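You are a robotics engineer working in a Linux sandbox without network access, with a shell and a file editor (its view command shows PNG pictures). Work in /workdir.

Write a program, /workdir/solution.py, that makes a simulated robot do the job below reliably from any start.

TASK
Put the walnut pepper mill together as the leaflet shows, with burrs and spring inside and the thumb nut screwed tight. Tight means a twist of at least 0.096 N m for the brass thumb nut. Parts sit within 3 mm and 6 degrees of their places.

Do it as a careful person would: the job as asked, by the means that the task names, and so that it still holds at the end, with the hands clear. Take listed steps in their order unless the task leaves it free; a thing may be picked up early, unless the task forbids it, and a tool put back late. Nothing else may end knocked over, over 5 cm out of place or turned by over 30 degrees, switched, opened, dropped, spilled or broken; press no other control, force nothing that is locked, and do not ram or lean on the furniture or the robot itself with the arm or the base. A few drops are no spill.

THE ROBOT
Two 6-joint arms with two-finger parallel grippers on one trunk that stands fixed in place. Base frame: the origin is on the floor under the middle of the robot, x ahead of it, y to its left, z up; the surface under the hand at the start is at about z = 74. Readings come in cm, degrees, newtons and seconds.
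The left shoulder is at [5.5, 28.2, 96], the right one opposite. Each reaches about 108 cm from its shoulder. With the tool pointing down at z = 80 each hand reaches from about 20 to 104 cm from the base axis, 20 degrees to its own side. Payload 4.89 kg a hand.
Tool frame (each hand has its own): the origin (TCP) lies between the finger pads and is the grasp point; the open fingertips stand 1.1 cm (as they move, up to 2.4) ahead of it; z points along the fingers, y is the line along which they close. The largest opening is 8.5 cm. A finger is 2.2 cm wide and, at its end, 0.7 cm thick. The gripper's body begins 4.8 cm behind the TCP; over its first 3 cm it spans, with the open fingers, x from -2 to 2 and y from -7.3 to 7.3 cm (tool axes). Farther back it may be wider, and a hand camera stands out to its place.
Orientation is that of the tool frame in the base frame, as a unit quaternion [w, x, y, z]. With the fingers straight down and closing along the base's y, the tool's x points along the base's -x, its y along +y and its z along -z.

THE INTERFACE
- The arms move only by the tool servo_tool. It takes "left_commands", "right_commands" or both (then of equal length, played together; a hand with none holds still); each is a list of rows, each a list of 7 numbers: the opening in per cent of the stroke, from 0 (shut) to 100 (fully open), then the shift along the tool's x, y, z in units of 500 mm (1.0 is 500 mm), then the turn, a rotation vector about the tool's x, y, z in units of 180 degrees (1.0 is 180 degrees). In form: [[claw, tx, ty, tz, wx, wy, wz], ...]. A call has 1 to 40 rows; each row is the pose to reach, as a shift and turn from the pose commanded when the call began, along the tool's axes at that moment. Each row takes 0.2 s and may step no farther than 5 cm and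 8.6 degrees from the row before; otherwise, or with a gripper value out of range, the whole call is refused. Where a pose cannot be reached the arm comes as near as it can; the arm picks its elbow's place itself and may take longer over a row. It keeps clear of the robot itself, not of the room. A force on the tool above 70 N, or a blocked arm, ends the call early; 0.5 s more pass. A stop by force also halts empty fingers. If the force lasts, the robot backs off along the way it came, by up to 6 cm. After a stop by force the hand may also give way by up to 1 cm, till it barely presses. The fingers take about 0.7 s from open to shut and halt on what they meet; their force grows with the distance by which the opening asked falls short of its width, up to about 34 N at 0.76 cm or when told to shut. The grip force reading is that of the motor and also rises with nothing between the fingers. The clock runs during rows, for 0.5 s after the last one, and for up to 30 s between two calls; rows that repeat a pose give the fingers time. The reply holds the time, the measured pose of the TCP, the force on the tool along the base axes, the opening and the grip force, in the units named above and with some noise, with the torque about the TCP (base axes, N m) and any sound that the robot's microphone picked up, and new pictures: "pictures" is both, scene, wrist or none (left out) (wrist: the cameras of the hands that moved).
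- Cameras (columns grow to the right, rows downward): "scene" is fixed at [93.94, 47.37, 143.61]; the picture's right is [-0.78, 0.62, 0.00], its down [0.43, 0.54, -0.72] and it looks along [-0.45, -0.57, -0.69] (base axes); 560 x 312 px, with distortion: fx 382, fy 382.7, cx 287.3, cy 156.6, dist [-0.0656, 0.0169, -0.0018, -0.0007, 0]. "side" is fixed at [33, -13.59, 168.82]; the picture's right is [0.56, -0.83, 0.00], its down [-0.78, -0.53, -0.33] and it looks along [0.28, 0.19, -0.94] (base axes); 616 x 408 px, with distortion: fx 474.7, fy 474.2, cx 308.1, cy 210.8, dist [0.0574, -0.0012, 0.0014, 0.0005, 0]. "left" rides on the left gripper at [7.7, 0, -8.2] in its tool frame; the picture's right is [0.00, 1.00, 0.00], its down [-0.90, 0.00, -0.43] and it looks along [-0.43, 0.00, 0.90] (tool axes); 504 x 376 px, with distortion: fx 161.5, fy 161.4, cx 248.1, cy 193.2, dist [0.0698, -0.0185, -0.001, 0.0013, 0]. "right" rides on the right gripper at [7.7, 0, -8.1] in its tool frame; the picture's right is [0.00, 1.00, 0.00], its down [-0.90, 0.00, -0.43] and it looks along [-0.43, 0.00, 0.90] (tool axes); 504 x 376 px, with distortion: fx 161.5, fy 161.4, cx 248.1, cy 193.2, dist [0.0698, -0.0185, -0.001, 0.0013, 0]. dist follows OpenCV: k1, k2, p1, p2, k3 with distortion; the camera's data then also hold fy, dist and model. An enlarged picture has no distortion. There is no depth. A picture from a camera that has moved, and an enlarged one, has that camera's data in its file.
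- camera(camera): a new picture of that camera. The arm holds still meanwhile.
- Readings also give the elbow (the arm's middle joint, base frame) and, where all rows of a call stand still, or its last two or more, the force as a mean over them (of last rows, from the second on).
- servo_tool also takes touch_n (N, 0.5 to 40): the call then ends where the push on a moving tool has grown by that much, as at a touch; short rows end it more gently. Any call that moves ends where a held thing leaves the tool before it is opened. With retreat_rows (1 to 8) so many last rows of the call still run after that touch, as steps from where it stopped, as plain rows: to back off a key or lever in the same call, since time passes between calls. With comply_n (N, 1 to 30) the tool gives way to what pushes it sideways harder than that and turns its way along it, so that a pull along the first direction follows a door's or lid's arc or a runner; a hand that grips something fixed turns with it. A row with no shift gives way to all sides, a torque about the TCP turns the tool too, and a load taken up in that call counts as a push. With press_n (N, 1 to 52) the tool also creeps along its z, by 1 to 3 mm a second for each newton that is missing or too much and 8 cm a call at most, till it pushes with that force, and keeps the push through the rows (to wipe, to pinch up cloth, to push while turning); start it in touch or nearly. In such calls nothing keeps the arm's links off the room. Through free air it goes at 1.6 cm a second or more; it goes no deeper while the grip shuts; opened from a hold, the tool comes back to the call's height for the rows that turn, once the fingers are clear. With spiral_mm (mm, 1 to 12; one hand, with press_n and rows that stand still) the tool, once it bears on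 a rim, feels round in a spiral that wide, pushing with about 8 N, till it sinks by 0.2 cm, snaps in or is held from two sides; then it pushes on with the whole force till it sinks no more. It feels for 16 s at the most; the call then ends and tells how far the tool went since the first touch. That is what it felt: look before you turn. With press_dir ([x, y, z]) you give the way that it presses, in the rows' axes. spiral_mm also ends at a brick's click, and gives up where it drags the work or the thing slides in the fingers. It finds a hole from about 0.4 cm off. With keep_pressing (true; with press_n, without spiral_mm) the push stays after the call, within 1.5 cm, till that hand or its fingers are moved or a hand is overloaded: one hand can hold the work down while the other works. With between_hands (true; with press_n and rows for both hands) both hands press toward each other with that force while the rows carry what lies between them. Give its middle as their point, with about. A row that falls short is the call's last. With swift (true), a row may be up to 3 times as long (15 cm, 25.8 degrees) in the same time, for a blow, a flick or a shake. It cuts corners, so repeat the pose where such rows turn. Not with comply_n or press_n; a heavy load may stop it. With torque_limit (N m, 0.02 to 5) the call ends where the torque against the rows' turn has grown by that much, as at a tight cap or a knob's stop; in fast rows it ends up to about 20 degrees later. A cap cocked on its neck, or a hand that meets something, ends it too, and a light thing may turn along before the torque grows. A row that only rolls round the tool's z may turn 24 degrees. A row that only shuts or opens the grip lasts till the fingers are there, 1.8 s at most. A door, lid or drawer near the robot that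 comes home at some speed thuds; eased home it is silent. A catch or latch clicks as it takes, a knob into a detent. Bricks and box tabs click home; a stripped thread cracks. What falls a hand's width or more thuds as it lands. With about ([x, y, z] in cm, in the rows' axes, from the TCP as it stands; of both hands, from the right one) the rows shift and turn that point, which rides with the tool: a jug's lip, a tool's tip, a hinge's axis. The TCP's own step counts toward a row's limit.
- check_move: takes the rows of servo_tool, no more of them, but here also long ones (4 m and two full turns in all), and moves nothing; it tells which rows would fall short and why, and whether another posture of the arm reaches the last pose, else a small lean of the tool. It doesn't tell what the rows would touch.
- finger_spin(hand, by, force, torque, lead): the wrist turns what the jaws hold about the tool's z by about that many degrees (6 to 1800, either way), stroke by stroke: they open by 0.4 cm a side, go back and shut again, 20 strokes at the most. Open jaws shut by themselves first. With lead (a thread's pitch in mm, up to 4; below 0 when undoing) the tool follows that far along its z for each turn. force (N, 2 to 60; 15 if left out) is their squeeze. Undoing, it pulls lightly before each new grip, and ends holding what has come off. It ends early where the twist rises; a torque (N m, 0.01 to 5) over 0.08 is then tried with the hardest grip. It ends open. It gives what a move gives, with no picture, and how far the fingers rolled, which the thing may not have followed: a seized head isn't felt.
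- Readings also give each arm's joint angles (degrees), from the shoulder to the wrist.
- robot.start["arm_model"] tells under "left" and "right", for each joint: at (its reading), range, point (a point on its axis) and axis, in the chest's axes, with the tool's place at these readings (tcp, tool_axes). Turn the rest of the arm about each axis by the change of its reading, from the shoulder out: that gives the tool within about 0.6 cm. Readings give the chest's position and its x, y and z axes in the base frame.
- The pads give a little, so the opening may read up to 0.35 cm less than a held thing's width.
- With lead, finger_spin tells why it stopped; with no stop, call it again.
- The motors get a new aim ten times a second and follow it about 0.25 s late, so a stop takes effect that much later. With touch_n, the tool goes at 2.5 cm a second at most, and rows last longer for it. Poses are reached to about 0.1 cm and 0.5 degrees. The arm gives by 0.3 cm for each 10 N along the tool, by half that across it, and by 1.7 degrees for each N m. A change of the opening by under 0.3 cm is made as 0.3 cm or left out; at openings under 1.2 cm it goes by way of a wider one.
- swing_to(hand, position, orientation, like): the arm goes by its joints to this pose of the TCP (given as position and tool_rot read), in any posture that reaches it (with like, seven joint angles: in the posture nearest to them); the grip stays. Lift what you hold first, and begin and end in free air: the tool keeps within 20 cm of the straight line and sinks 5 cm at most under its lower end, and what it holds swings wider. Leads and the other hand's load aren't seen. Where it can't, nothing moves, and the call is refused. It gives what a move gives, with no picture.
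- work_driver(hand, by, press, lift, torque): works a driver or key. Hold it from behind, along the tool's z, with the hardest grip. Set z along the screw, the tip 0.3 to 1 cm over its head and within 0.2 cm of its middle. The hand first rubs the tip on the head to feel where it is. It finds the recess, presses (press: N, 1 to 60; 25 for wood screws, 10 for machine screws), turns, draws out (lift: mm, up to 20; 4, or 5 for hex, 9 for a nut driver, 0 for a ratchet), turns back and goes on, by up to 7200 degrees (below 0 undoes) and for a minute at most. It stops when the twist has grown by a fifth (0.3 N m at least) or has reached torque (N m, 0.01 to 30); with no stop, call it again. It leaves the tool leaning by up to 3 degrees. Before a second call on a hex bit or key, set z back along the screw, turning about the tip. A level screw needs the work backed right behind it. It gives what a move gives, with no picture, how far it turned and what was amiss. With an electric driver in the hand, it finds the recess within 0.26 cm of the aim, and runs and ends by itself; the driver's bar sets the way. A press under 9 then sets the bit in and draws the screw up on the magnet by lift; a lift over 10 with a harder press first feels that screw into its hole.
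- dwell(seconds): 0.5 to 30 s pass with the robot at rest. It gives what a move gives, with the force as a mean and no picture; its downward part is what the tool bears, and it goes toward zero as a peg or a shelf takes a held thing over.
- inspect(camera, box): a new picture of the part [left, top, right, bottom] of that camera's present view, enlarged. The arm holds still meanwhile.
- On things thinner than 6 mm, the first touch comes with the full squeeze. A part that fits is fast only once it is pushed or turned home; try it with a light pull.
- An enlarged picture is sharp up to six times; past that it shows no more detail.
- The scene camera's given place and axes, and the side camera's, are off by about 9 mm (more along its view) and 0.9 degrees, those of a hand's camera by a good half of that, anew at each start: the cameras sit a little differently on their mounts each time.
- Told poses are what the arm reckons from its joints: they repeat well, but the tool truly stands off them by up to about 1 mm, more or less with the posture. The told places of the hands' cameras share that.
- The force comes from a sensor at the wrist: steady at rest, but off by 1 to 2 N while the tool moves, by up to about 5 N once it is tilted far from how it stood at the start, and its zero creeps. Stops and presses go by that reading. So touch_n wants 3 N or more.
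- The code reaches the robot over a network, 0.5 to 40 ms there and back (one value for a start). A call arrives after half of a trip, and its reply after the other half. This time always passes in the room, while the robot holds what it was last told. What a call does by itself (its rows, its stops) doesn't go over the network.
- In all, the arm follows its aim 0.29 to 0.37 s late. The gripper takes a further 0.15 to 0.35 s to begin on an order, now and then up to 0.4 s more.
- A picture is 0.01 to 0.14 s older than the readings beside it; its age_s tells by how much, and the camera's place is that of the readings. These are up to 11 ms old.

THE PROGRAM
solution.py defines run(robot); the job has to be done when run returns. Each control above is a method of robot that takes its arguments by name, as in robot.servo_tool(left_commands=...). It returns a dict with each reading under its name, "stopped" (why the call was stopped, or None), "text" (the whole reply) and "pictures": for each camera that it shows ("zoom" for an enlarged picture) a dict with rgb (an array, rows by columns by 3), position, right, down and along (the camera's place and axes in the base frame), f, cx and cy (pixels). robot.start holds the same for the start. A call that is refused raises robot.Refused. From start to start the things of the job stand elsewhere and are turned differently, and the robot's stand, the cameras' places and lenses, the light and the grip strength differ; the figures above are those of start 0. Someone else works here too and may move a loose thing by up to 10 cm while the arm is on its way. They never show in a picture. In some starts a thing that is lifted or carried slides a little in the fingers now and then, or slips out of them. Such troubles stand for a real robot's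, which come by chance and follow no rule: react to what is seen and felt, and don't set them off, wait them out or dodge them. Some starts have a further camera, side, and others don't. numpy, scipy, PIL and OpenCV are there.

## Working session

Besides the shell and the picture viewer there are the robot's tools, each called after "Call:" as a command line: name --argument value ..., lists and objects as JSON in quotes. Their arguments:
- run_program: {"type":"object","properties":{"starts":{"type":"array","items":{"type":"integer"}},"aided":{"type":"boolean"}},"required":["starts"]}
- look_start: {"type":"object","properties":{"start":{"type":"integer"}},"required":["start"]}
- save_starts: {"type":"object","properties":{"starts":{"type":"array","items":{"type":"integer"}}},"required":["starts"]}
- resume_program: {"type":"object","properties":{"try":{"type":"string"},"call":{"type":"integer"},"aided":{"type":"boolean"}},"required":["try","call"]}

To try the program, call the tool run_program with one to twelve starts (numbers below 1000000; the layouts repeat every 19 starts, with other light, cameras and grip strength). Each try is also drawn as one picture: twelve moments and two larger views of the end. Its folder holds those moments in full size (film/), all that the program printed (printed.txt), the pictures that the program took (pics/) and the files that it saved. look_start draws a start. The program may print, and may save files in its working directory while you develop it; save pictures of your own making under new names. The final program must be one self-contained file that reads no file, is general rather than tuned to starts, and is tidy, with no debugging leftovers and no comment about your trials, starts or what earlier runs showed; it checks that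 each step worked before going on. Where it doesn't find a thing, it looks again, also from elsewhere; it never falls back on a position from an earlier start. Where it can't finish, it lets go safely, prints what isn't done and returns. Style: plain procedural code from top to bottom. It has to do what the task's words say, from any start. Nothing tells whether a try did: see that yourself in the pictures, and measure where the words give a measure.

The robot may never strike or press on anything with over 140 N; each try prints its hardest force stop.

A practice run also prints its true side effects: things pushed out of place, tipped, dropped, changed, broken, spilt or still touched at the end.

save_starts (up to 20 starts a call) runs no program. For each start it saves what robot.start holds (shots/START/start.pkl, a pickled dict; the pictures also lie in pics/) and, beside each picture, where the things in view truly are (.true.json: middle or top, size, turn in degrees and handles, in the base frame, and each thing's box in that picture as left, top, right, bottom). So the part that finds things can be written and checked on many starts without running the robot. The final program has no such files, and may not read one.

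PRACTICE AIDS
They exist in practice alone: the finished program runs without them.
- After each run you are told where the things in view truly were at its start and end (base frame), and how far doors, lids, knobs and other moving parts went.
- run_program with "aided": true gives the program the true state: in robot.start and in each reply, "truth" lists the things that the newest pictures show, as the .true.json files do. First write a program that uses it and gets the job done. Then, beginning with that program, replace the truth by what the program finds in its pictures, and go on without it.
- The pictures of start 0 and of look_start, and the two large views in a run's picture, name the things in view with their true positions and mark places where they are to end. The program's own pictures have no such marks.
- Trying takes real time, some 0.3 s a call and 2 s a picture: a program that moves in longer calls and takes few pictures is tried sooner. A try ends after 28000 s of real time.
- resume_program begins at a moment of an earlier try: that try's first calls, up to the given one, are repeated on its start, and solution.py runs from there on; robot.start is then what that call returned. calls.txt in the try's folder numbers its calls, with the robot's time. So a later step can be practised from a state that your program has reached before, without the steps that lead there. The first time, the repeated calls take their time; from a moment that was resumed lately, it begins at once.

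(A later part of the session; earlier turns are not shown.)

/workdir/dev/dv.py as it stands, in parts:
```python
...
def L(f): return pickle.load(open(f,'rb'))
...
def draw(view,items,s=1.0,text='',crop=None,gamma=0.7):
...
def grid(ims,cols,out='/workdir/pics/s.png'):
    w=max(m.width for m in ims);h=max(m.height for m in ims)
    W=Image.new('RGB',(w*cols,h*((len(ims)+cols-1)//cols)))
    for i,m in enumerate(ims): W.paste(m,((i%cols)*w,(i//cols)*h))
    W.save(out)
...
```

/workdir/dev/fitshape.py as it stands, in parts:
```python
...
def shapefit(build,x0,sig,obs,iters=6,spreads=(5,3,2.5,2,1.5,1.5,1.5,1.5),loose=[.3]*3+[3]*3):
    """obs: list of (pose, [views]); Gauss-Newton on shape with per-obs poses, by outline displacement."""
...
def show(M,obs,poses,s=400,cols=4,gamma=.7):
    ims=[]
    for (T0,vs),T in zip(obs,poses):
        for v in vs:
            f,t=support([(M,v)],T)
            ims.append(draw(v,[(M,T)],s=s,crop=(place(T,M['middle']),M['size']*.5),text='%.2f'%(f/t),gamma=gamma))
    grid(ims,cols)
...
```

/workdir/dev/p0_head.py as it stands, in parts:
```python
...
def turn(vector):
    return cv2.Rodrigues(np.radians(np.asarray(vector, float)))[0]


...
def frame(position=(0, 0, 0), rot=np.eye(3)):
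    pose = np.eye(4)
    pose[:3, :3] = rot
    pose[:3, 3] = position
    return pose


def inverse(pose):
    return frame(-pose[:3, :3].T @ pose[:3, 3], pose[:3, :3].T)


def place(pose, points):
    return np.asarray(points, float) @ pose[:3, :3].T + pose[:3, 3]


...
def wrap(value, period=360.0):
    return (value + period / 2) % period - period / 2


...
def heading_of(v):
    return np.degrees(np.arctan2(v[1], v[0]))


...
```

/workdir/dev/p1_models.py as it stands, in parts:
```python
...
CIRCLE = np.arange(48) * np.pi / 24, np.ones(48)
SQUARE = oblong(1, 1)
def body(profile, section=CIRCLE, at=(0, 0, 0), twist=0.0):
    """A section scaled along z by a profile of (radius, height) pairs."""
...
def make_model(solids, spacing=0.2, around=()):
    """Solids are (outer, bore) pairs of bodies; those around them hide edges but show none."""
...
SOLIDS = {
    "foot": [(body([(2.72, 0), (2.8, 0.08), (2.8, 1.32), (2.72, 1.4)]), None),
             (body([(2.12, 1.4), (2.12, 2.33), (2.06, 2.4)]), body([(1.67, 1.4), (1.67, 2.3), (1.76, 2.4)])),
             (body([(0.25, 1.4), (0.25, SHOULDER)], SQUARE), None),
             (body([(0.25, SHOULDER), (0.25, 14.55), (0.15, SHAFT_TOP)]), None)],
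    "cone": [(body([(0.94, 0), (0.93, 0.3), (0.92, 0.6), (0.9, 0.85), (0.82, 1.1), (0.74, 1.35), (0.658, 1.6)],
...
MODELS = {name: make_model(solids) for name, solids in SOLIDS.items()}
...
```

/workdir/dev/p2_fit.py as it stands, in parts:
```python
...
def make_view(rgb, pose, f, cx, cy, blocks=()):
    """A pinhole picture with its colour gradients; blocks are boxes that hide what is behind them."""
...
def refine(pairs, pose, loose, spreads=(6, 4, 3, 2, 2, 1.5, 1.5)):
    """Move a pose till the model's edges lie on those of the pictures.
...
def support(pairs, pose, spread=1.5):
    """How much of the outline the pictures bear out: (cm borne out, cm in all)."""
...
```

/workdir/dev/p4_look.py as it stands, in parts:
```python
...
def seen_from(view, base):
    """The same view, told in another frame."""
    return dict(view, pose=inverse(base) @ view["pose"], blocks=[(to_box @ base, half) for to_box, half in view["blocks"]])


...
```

```bash
cd /workdir/runs/008_start0; cut -c1-230 log.txt | head -64; echo ...; tail -8 log.txt | cut -c1-230; grep fit log.txt | tail -26
```

```text
1.3 #1 servo_tool left 3 {} [ 66.91  26.46 105.52] F [-0.1, -0.3, -0.4] T [0.03, -0.03, 0.0] w 8.51 j7 2.0  left joints allow a turn about the tool's z of: [170.0, -170.0]
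1.3 #2 view 1 left [120. 205. 230. 287.]
1.3 #3 view 2 left [266. 205. 376. 287.]
1.3    fit [] [1, 2] 0.83 [ 0.44  0.57 -0.66] z [ 0.01 -1.   -0.  ] yaw 0.4
2.8 #4 servo_tool right 3 {} [ 68.16 -24.23 100.86] F [0.1, -0.1, 0.0] T [0.01, 0.02, 0.0] w 8.51 j7 4.0  right joints allow a turn about the tool's z of: [170.0, -180.0]
2.8 #5 view 3 right [120. 205. 230. 287.]
2.8 #6 view 4 right [266. 205. 376. 287.]
2.8    fit [] [3, 4] 0.84 [ 0.56 -0.12  0.05] z [ 0.01 -1.    0.  ] yaw 0.4
8.1 #7 servo_tool left 11 {} [ 46.    46.01 105.22] F [0.1, -0.1, -0.6] T [0.01, 0.0, 0.0] w 8.51 j7 -25.2  left joints allow a turn about the tool's z of: [150.0, -200.0]
10.6 #8 servo_tool right 9 {} [ 59.72 -17.24  94.47] F [0.6, 0.0, 0.5] T [0.02, 0.07, -0.03] w 3.65 j7 -10.1  right joints allow a turn about the tool's z of: [180.0, -160.0]
10.6 #9 view 5 right [205. 180. 289. 242.]
10.6    fit ['cone'] [5] 0.65 [ 59.4  -17.43  75.06] z [-0.  0.  1.] yaw -51.6
14.0 #10 servo_tool right 6 {} [ 59.69 -17.28  81.21] F [0.3, -0.6, 1.2] T [0.11, -0.03, -0.07] w 3.65 j7 -8.9  right joints allow a turn about the tool's z of: [180.0, -160.0]
14.0 #11 view 6 right [204. 190. 288. 253.]
14.0    fit ['cone'] [5, 6] 0.71 [ 59.4  -17.44  75.3 ] z [-0. -0.  1.] yaw -51.3
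15.2 #12 servo_tool right 2 {} [ 59.7  -17.29  80.52] F [0.4, -0.1, 1.0] T [0.02, 0.0, -0.01] w 3.65 j7 -8.9  right joints allow a turn about the tool's z of: [180.0, -160.0]
17.2 #13 servo_tool right 7 {'touch_n': 6} [ 59.7  -17.27  77.98] F [0.4, -0.3, 0.9] T [0.08, 0.01, -0.02] w 3.65 j7 -8.9  right joints allow a turn about the tool's z of: [180.0, -160.0]
19.1 #14 servo_tool right 3 {} [ 59.7  -17.28  77.98] F [0.5, -0.5, 0.7] T [0.1, 0.04, -0.04] w 2.01 j7 -8.9  right joints allow a turn about the tool's z of: [180.0, -160.0]
20.7 #15 servo_tool right 5 {} [ 59.67 -17.29  80.49] F [0.3, -0.2, 0.3] T [0.04, 0.02, -0.06] w 2.01 j7 -8.9  right joints allow a turn about the tool's z of: [180.0, -160.0]
20.7 held [-0.95  0.    2.53] [ 0.46  0.   -0.89]
20.7 #16 view 7 right [204. 197. 288. 259.]
20.7    fit ['cone'] [7] 0.64 [-0.95 -0.    2.59] z [ 0.46  0.01 -0.89] yaw -103.6
20.7    fit ['cone'] [7] 0.64 [-0.95 -0.    2.59] z [ 0.46  0.01 -0.89] yaw -103.6
23.3 #17 servo_tool right 8 {} [ 59.66 -17.28  94.73] F [0.4, 0.3, 0.2] T [-0.05, 0.07, -0.02] w 2.01 j7 -8.9  right joints allow a turn about the tool's z of: [180.0, -160.0]
25.8 #18 servo_tool right 9 {} [70.3   1.19 94.76] F [0.2, -0.8, 0.7] T [0.08, -0.03, -0.07] w 2.01 j7 35.3  right joints allow a turn about the tool's z of: [140.0, -210.0]
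25.8 #19 view 8 right [165. 141. 249. 204.]
27.7 #20 servo_tool right 6 {} [ 66.09 -10.23  94.67] F [-0.4, 0.2, 0.8] T [-0.03, -0.09, -0.02] w 2.01 j7 28.4  right joints allow a turn about the tool's z of: [140.0, -200.0]
27.7 #21 view 9 right [247. 141. 331. 204.]
27.7    fit [] [8, 9] 0.64 [61.79 -2.15 75.18] z [-0. -0.  1.] yaw 85.7
27.7 #22 view 10 right [204. 196. 288. 259.]
27.7    fit ['cone'] [10] 0.67 [-0.95 -0.    2.57] z [ 0.47  0.   -0.89] yaw -103.6
27.7    fit ['cone'] [10] 0.67 [-0.95 -0.    2.57] z [ 0.47  0.   -0.89] yaw -103.6
30.7 #23 servo_tool right 6 {} [62.16 -2.29 94.22] F [0.6, -0.8, 0.8] T [0.07, 0.03, -0.06] w 2.01 j7 34.1  right joints allow a turn about the tool's z of: [140.0, -210.0]
31.9 #24 servo_tool right 3 {} [62.13 -2.26 93.12] F [1.1, -0.3, 1.6] T [-0.01, 0.03, -0.01] w 2.01 j7 34.2  right joints allow a turn about the tool's z of: [140.0, -210.0]
36.2 #25 servo_tool right 18 {'touch_n': 5} [62.13 -2.28 91.18] F [0.7, -0.5, 1.5] T [0.02, 0.0, -0.03] w 2.01 j7 34.2  right joints allow a turn about the tool's z of: [140.0, -210.0]
41.1 #26 servo_tool right 21 {'touch_n': 5} [62.14 -2.22 81.35] F [1.3, -0.4, 1.1] T [0.02, 0.1, 0.01] w 2.01 j7 34.2  right joints allow a turn about the tool's z of: [140.0, -210.0]
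44.1 #27 servo_tool right 12 {'touch_n': 5} [62.15 -2.22 80.19] F [-0.2, -1.1, 1.0] T [0.12, -0.06, -0.08] w 2.01 j7 34.2  right joints allow a turn about the tool's z of: [140.0, -210.0]
46.0 #28 servo_tool right 3 {} [62.15 -2.22 80.19] F [-0.1, -1.2, 1.2] T [0.14, -0.05, -0.09] w 3.23 j7 34.2  right joints allow a turn about the tool's z of: [140.0, -210.0]
48.9 #29 servo_tool right 11 {} [62.13 -2.22 94.45] F [0.6, -0.4, 0.7] T [0.03, 0.06, -0.05] w 3.23 j7 34.2  right joints allow a turn about the tool's z of: [140.0, -210.0]
48.9 #30 view 11 right [204. 181. 288. 244.]
55.4 #31 servo_tool right 16 {} [ 46.   -45.98 105.18] F [0.2, -0.5, 0.3] T [0.08, 0.03, 0.0] w 3.23 j7 -25.1  right joints allow a turn about the tool's z of: [200.0, -150.0]
59.1 #32 servo_tool left 15 {} [53.38  5.52 94.44] F [0.2, 0.3, -0.2] T [-0.04, 0.01, 0.03] w 4.83 j7 10.8  left joints allow a turn about the tool's z of: [180.0, -160.0]
59.1 #33 view 12 left [209. 183. 293. 245.]
59.1    fit ['ring'] [12] 0.69 [53.07  5.61 75.06] z [ 0.01 -0.    1.  ] yaw 170.1
62.4 #34 servo_tool left 6 {} [53.4   5.52 81.67] F [0.4, -0.4, 0.3] T [0.05, 0.02, -0.03] w 4.83 j7 10.9  left joints allow a turn about the tool's z of: [180.0, -160.0]
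62.4 #35 view 13 left [212. 196. 296. 259.]
62.4    fit ['ring'] [12, 13] 0.70 [53.07  5.59 75.12] z [ 0.01 -0.    1.  ] yaw 170.1
63.6 #36 servo_tool left 2 {} [53.42  5.5  80.7 ] F [0.5, -0.2, -0.6] T [0.02, 0.09, -0.02] w 4.83 j7 10.9  left joints allow a turn about the tool's z of: [180.0, -160.0]
65.4 #37 servo_tool left 6 {'touch_n': 6} [53.39  5.48 78.21] F [0.1, -0.2, -0.2] T [0.01, 0.0, -0.04] w 4.83 j7 10.9  left joints allow a turn about the tool's z of: [180.0, -160.0]
67.1 #38 servo_tool left 3 {} [53.39  5.48 78.21] F [0.0, -0.1, 0.1] T [0.0, -0.05, -0.04] w 3.19 j7 10.9  left joints allow a turn about the tool's z of: [180.0, -160.0]
68.8 #39 servo_tool left 5 {} [53.37  5.52 80.7 ] F [0.3, -0.3, -1.5] T [0.05, 0.1, -0.03] w 3.19 j7 10.9  left joints allow a turn about the tool's z of: [180.0, -160.0]
68.8 held [-1.16  0.    2.87] [ 0.46  0.   -0.89]
68.8 #40 view 14 left [207. 200. 305. 273.]
68.8    fit ['ring'] [14] 0.74 [-1.17  0.    2.9 ] z [ 0.46  0.   -0.89] yaw -0.3
68.8    fit ['ring'] [14] 0.74 [-1.17  0.    2.9 ] z [ 0.46  0.   -0.89] yaw -0.2
71.5 #41 servo_tool left 8 {} [53.39  5.5  95.09] F [0.7, -0.6, -1.2] T [0.08, 0.11, -0.05] w 3.19 j7 10.9  left joints allow a turn about the tool's z of: [180.0, -160.0]
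73.7 #42 servo_tool left 8 {} [65.35  6.95 95.08] F [-0.2, -0.6, -0.5] T [0.04, -0.08, -0.03] w 3.19 j7 35.9  left joints allow a turn about the tool's z of: [210.0, -140.0]
73.7 #43 view 15 left [163. 140. 247. 203.]
75.7 #44 servo_tool left 6 {} [70.52 -3.88 95.09] F [0.1, 0.3, -1.2] T [-0.07, 0.0, 0.0] w 3.19 j7 42.1  left joints allow a turn about the tool's z of: [210.0, -130.0]
75.7 #45 view 16 left [245. 142. 329. 204.]
75.7    fit [] [15, 16] 0.51 [61.77 -2.1  75.2 ] z [ 0. -0.  1.] yaw -96.1
75.7 #46 view 17 left [207. 200. 305. 273.]
75.7    fit ['ring'] [17] 0.79 [-1.17  0.    2.9 ] z [ 0.46  0.   -0.89] yaw -0.8
75.7    fit ['ring'] [17] 0.79 [-1.17  0.    2.9 ] z [ 0.46  0.   -0.89] yaw -0.8
...
185.9 #101 servo_tool left 11 {'touch_n': 5} [61.82 -2.15 86.12] F [0.0, -0.1, -0.7] T [-0.01, -0.01, 0.02] w 5.05 j7 9.5  left joints allow a turn about the tool's z of: [180.0, -160.0]
187.6 #102 servo_tool left 3 {} [61.82 -2.14 86.13] F [0.0, 0.4, -0.1] T [-0.08, -0.01, 0.01] w 6.42 j7 9.3  left joints allow a turn about the tool's z of: [180.0, -160.0]
189.7 #103 servo_tool left 7 {} [61.79 -2.15 94.37] F [-0.2, 0.3, -1.0] T [-0.05, -0.04, 0.0] w 6.42 j7 9.3  left joints allow a turn about the tool's z of: [180.0, -160.0]
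189.7 #104 view 32 left [203. 142. 300. 213.]
195.8 #105 servo_tool left 17 {} [ 45.94  45.94 105.19] F [0.1, -0.4, 0.0] T [0.06, 0.02, 0.0] w 6.42 j7 -25.0  left joints allow a turn about the tool's z of: [150.0, -200.0]
199.6 #106 servo_tool right 15 {} [ 75.47 -15.25  94.35] F [-0.7, -0.7, 0.3] T [0.09, -0.1, 0.01] w 6.57 j7 -1.2  right joints allow a turn about the tool's z of: [170.0, -170.0]
199.6 #107 view 33 right [205. 132. 289. 195.]
199.6    fit ['disc'] [33] 0.75 [ 75.63 -15.35  74.69] z [0.01 0.   1.  ] yaw -63.0
20.7    fit ['cone'] [7] 0.64 [-0.95 -0.    2.59] z [ 0.46  0.01 -0.89] yaw -103.6
27.7    fit [] [8, 9] 0.64 [61.79 -2.15 75.18] z [-0. -0.  1.] yaw 85.7
27.7    fit ['cone'] [10] 0.67 [-0.95 -0.    2.57] z [ 0.47  0.   -0.89] yaw -103.6
27.7    fit ['cone'] [10] 0.67 [-0.95 -0.    2.57] z [ 0.47  0.   -0.89] yaw -103.6
59.1    fit ['ring'] [12] 0.69 [53.07  5.61 75.06] z [ 0.01 -0.    1.  ] yaw 170.1
62.4    fit ['ring'] [12, 13] 0.70 [53.07  5.59 75.12] z [ 0.01 -0.    1.  ] yaw 170.1
68.8    fit ['ring'] [14] 0.74 [-1.17  0.    2.9 ] z [ 0.46  0.   -0.89] yaw -0.3
68.8    fit ['ring'] [14] 0.74 [-1.17  0.    2.9 ] z [ 0.46  0.   -0.89] yaw -0.2
75.7    fit [] [15, 16] 0.51 [61.77 -2.1  75.2 ] z [ 0. -0.  1.] yaw -96.1
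75.7    fit ['ring'] [17] 0.79 [-1.17  0.    2.9 ] z [ 0.46  0.   -0.89] yaw -0.8
75.7    fit ['ring'] [17] 0.79 [-1.17  0.    2.9 ] z [ 0.46  0.   -0.89] yaw -0.8
108.8    fit ['spring'] [19] 0.73 [ 64.   -17.76  75.25] z [0. 0. 1.] yaw -44.9
112.0    fit ['spring'] [19, 20] 0.67 [ 64.   -17.76  75.15] z [0.01 0.01 1.  ] yaw -44.9
118.8    fit ['spring'] [21] 0.63 [-1.41 -0.    3.38] z [ 0.46 -0.   -0.89] yaw -117.5
118.8    fit ['spring'] [21] 0.63 [-1.41 -0.    3.38] z [ 0.46 -0.   -0.89] yaw -117.1
125.4    fit [] [22, 23] 0.60 [61.8  -2.16 75.25] z [-0.  0.  1.] yaw -95.5
125.4    fit ['spring'] [24] 0.66 [-1.47 -0.    3.46] z [ 0.46 -0.   -0.89] yaw -117.7
125.4    fit ['spring'] [24] 0.61 [-1.56 -0.01  3.58] z [ 0.46 -0.01 -0.89] yaw -117.9
153.9    fit ['barrel'] [26] 0.75 [57.29 18.5  75.11] z [ 0. -0.  1.] yaw 161.3
156.1    fit ['barrel'] [26, 27] 0.75 [57.27 18.5  75.12] z [ 0.01 -0.    1.  ] yaw 161.5
162.7    fit ['barrel'] [28] 0.74 [ 0.05 -0.01  9.54] z [-0.  0. -1.] yaw 14.1
162.7    fit ['barrel'] [28] 0.74 [ 0.05 -0.01  9.55] z [-0.  0. -1.] yaw 14.1
169.6    fit [] [29, 30] 0.53 [61.77 -2.13 75.15] z [0. 0. 1.] yaw -93.5
169.6    fit ['barrel'] [31] 0.75 [ 0.05 -0.01  9.55] z [-0.  0. -1.] yaw 14.0
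169.6    fit ['barrel'] [31] 0.75 [ 0.05 -0.01  9.55] z [-0.  0. -1.] yaw 14.0
199.6    fit ['disc'] [33] 0.75 [ 75.63 -15.35  74.69] z [0.01 0.   1.  ] yaw -63.0
```

View /workdir/runs/008_start0/film.png

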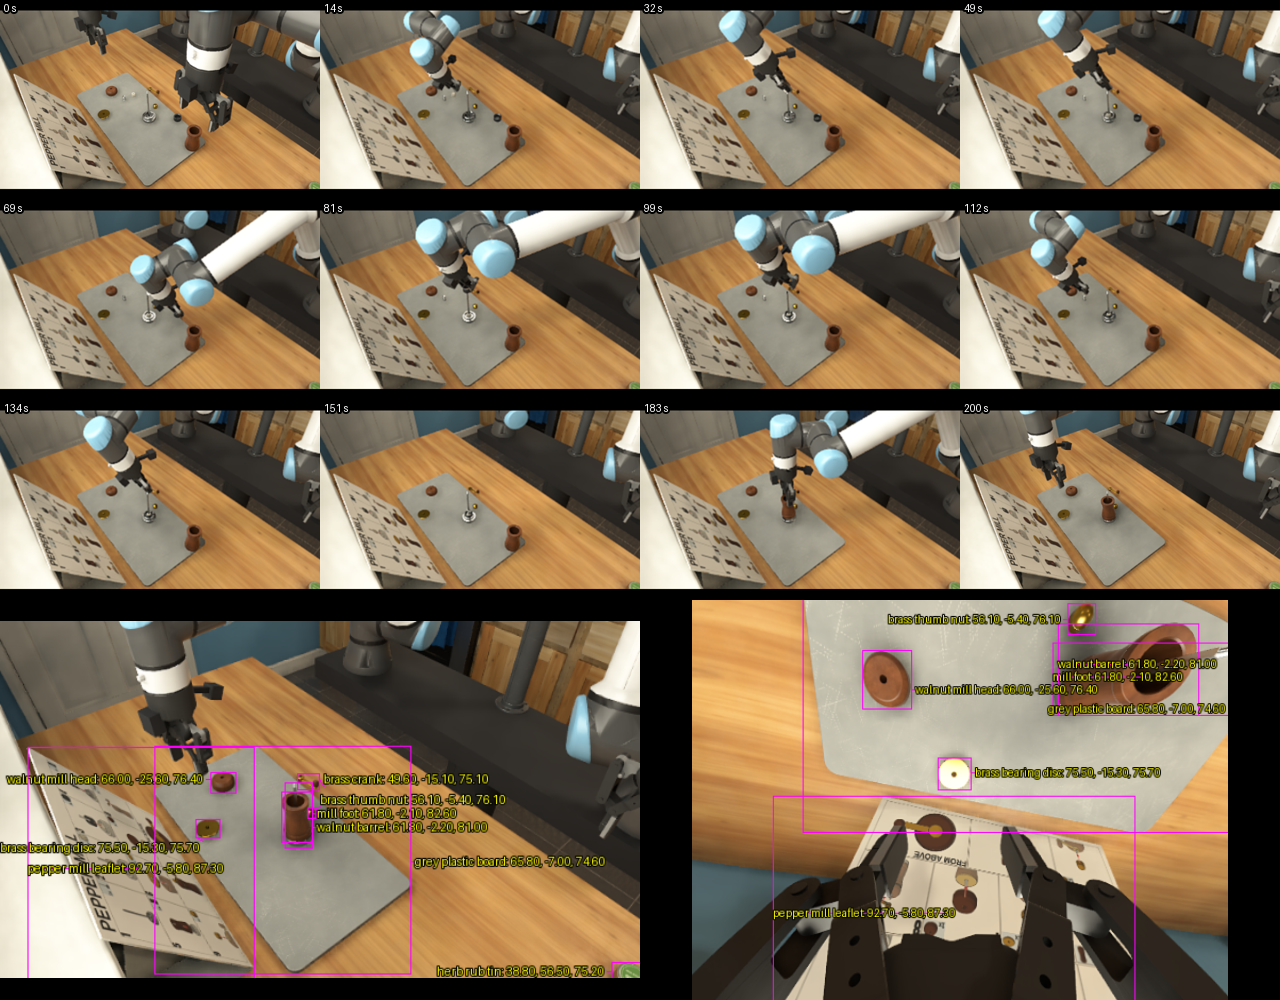

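```bash
cd /workdir/dev; cat >> dv.py <<'E'
def RV(run,i):
    z=L(f'{run}/v{i:03d}.pkl'); v=make_view(cv2.imdecode(z['jpg'],1),z['pose'],z['f'],*z['c'],z['blocks']); v['z']=z; v['id']=i; return v
def fit_items(run):
    for nm,vs,pose,q in L(run+'/fits.pkl'):
        M=MODELS[nm] if isinstance(nm,str) else None
        yield nm,M,vs,pose,q
def fixc(solids):
    return [tuple(s and (dict(s,section=CIRCLE) if len(s['section'][0])==48 else s) for s in p) for p in solids]
def showfits(run,ids,s=378,cols=4):
    ims=[]; seen={}
    for nm,vs,pose,q in L(run+'/fits.pkl'):
        for i,vp in vs:
            if i in ids: seen[i]=(nm,vp,pose,q)
    for i in ids:
        v=RV(run,i)
        if i not in seen: ims.append(draw(v,[],s=s/504,text=str(i))); continue
        nm,vp,pose,q=seen[i]; M=MODELS[nm] if isinstance(nm,str) else make_model(fixc(nm))
        v=seen_from(v,v['pose']@inverse(vp))
        ims.append(draw(v,[(M,pose)],s=s/504,text='%d %.2f'%(i,q)))
    grid(ims,cols)
E
cat > sf.py <<'E'
from dv import *
run=glob.glob(f'../runs/{sys.argv[1]}*')[0]
showfits(run,[int(a) for a in sys.argv[4:]],int(sys.argv[2]),int(sys.argv[3]))
E
python sf.py 008 504 3 8 9 10 15 16 17 22 23 24 29 30 31
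```

```text
(no output)
```

View /workdir/pics/s.png

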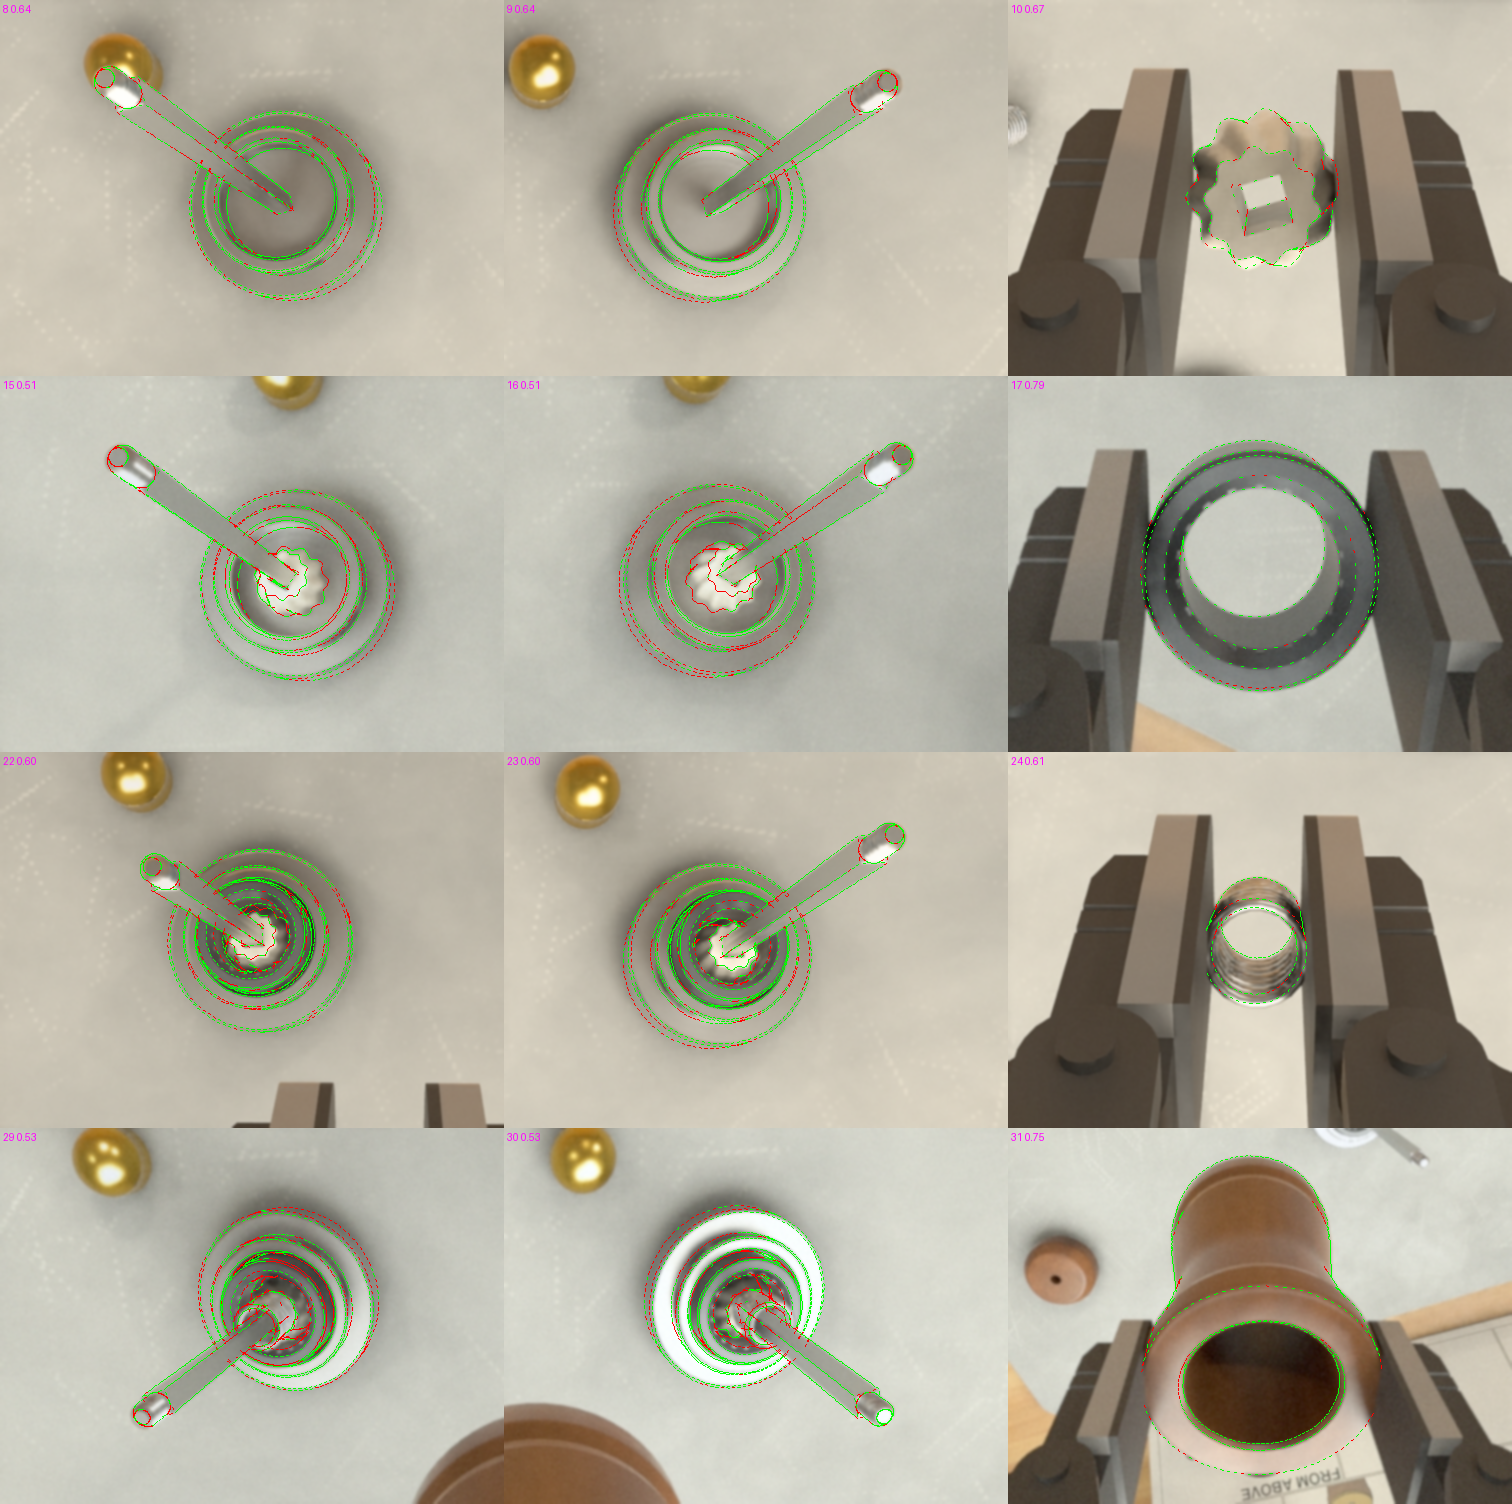

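```bash
cd /workdir/dev; cat > t7.py <<'E'
from dv import *
run='../runs/008_start0'
ims=[]
M=make_model(SOLIDS['foot'],.1)
for ids in((8,9),(15,16),(22,23),(29,30)):
    vs=[RV(run,i) for i in ids]
    T=frame([61.78,-2.13,75.2],turn([0,0,85]))
    T=refine([(M,v) for v in vs],T,[.2,.2,.1,.1,.1,.01])
    for v in vs:
        v2=dict(v,image=np.float32(cv2.imdecode(v['z']['jpg'],1)))
        e=v['pose'][:3,3]-T[:3,3]
        ims.append(draw(v2,[],s=370,crop=(place(T,[0,0,13.6]),.9),gamma=1.3,text='%.0f'%wrap(heading_of(e)-85,90)))
        ims.append(draw(v,[(M,T)],s=370,crop=(place(T,[0,0,13.6]),.9),gamma=1.3))
grid(ims,4)
E
python t7.py
```

```text
(no output)
```

View /workdir/pics/s.png

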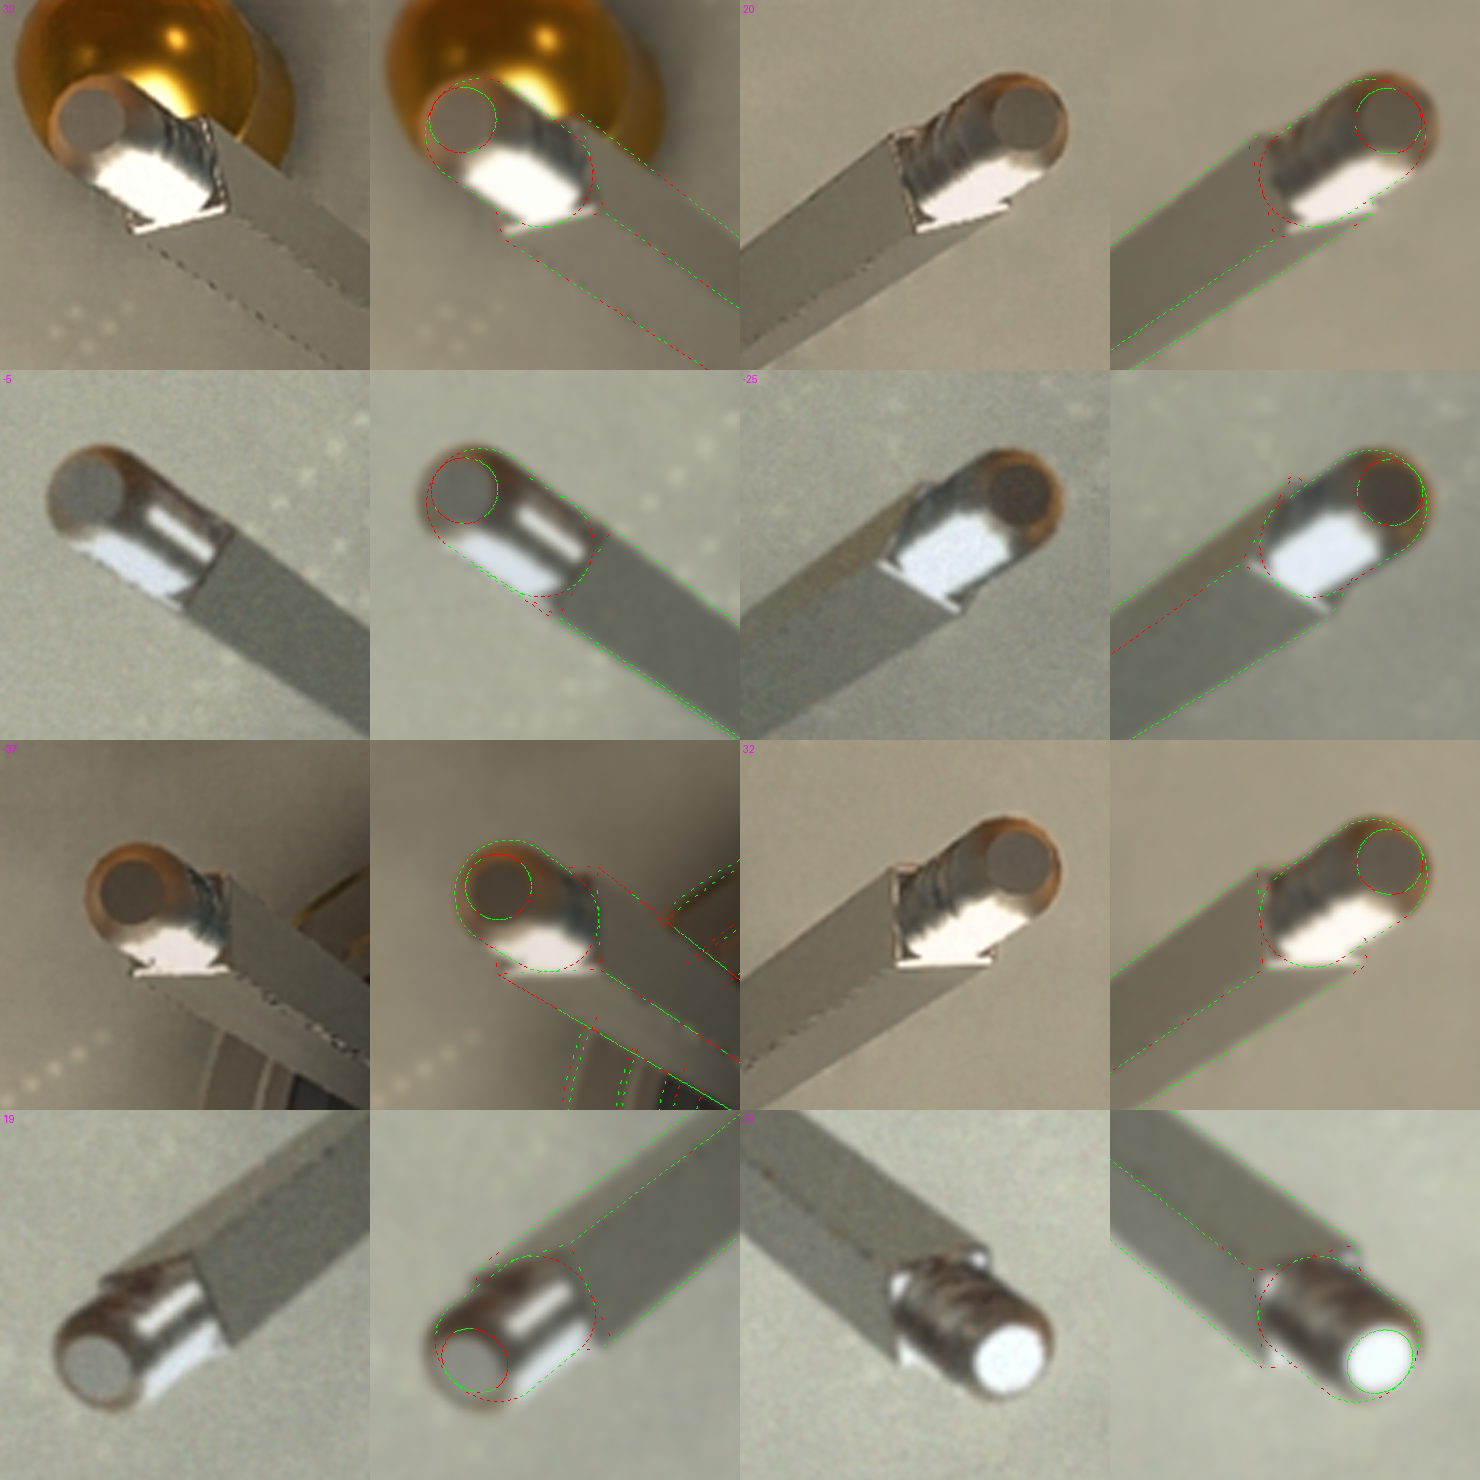

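```bash
cd /workdir/dev; cat > t8.py <<'E'
from fitshape import *
run='../runs/008_start0'
def build(x): return make_model([(body([(x[6], 0), (2.8, 0.08), (2.8, 1.32), (x[6], 1.4)]), None),
             (body([(x[7], 1.4), (x[7], 2.33), (x[8], 2.4)]), body([(x[9], 1.4), (x[9], 2.3), (x[10], 2.4)])),(body([(x[0],1.4),(x[0],x[1])],SQUARE),None),(body([(x[2],x[1]),(x[2],x[3]),(x[4],x[5])]),None)],.1)
x0=np.array([.245,13.78,.25,14.65,.15,14.78,2.72,2.12,2.06,1.67,1.76]); M=build(x0); obs=[]
for ids in((8,9),(15,16),(22,23),(29,30)):
    vs=[RV(run,i) for i in ids]
    T=refine([(M,v) for v in vs],frame([61.78,-2.13,75.2],turn([0,0,85])),[.2,.2,.1,.1,.1,.01]); obs.append((T,vs))
x,e,P=shapefit(build,x0,[.02,.1,.02,.1,.02,.1]+[.03]*5,obs,spreads=(3,3,2,2,1.5,1.5),loose=[.2,.2,.1,.1,.1,.3])
print(x,e,[p[:3,3] for p in P])
M=make_model(build(x)['solids'][2:],.1,build(x)['solids'][:2])
for (T0,vs),T in zip(obs,P):
    pr=[(M,v) for v in vs]; o=[]
    for y in np.arange(-40,50,10):
        F=refine(pr,T@frame(rot=turn([0,0,y])),[.08,.08,.03,.1,.1,6],(3,2,2,1.5,1.5)); o.append('%.1f:%.2f'%(wrap(heading_of(F[:3,0])-85,90),np.divide(*support(pr,F))))
    print(o)
obs=[]
for i in(21,24):
    v=RV(run,i); v=seen_from(v,v['z']['tool']); obs.append((frame([-1.25,0,3.15],v['z']['load'][1][:3,:3]),[v]))
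for i in(19,20):
    obs.append((frame([64,-17.75,75.2]),[RV(run,i)]))
b2=lambda x:make_model([(body([(x[0],x[2]),(x[0],x[3])]),body([(x[1],x[2]),(x[1],x[3])]))])
x,e,P=shapefit(b2,[.64,.53,.06,2.34],[.03,.03,.1,.1],obs,spreads=(3,3,2,2,1.5,1.5),loose=[[.05,.05,.03,.5,.5,.5]]*2+[[.1,.1,.02,.3,.3,.3]]*2)
print(x,e,[p[:3,3] for p in P]); show(b2(x),obs,P)
E
python t8.py
```

```text
[ 0.241 13.847  0.246 14.661  0.158 14.829  2.703  2.089  2.086  1.667  1.76 ] [0.002 0.02  0.004 0.021 0.006 0.019 0.003 0.005 0.003 0.003 0.003] [array([61.791, -2.158, 75.172]), array([61.761, -2.103, 75.158]), array([61.796, -2.14 , 75.217]), array([61.766, -2.112, 75.119])]
['-37.3:0.37', '-18.9:0.42', '-1.0:0.63', '-0.6:0.63', '0.1:0.63', '0.5:0.62', '1.0:0.62', '33.4:0.34', '45.0:0.39']
['43.7:0.31', '-28.7:0.28', '-2.4:0.56', '-1.6:0.56', '-1.2:0.56', '-0.8:0.56', '-0.3:0.56', '17.2:0.33', '40.2:0.31']
['-29.1:0.40', '-23.8:0.41', '-2.2:0.57', '-1.1:0.57', '-0.1:0.57', '1.0:0.57', '2.0:0.57', '13.7:0.41', '-41.0:0.31']
['-28.6:0.34', '-16.6:0.40', '-0.9:0.52', '1.0:0.53', '1.7:0.53', '2.4:0.53', '3.3:0.53', '27.9:0.29', '43.8:0.31']
[0.624 0.525 0.052 2.349] [0.004 0.004 0.073 0.063] [array([-1.237, -0.002,  3.152]), array([-1.235, -0.   ,  3.15 ]), array([ 64.003, -17.746,  75.2  ]), array([ 64.002, -17.753,  75.198])]
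```

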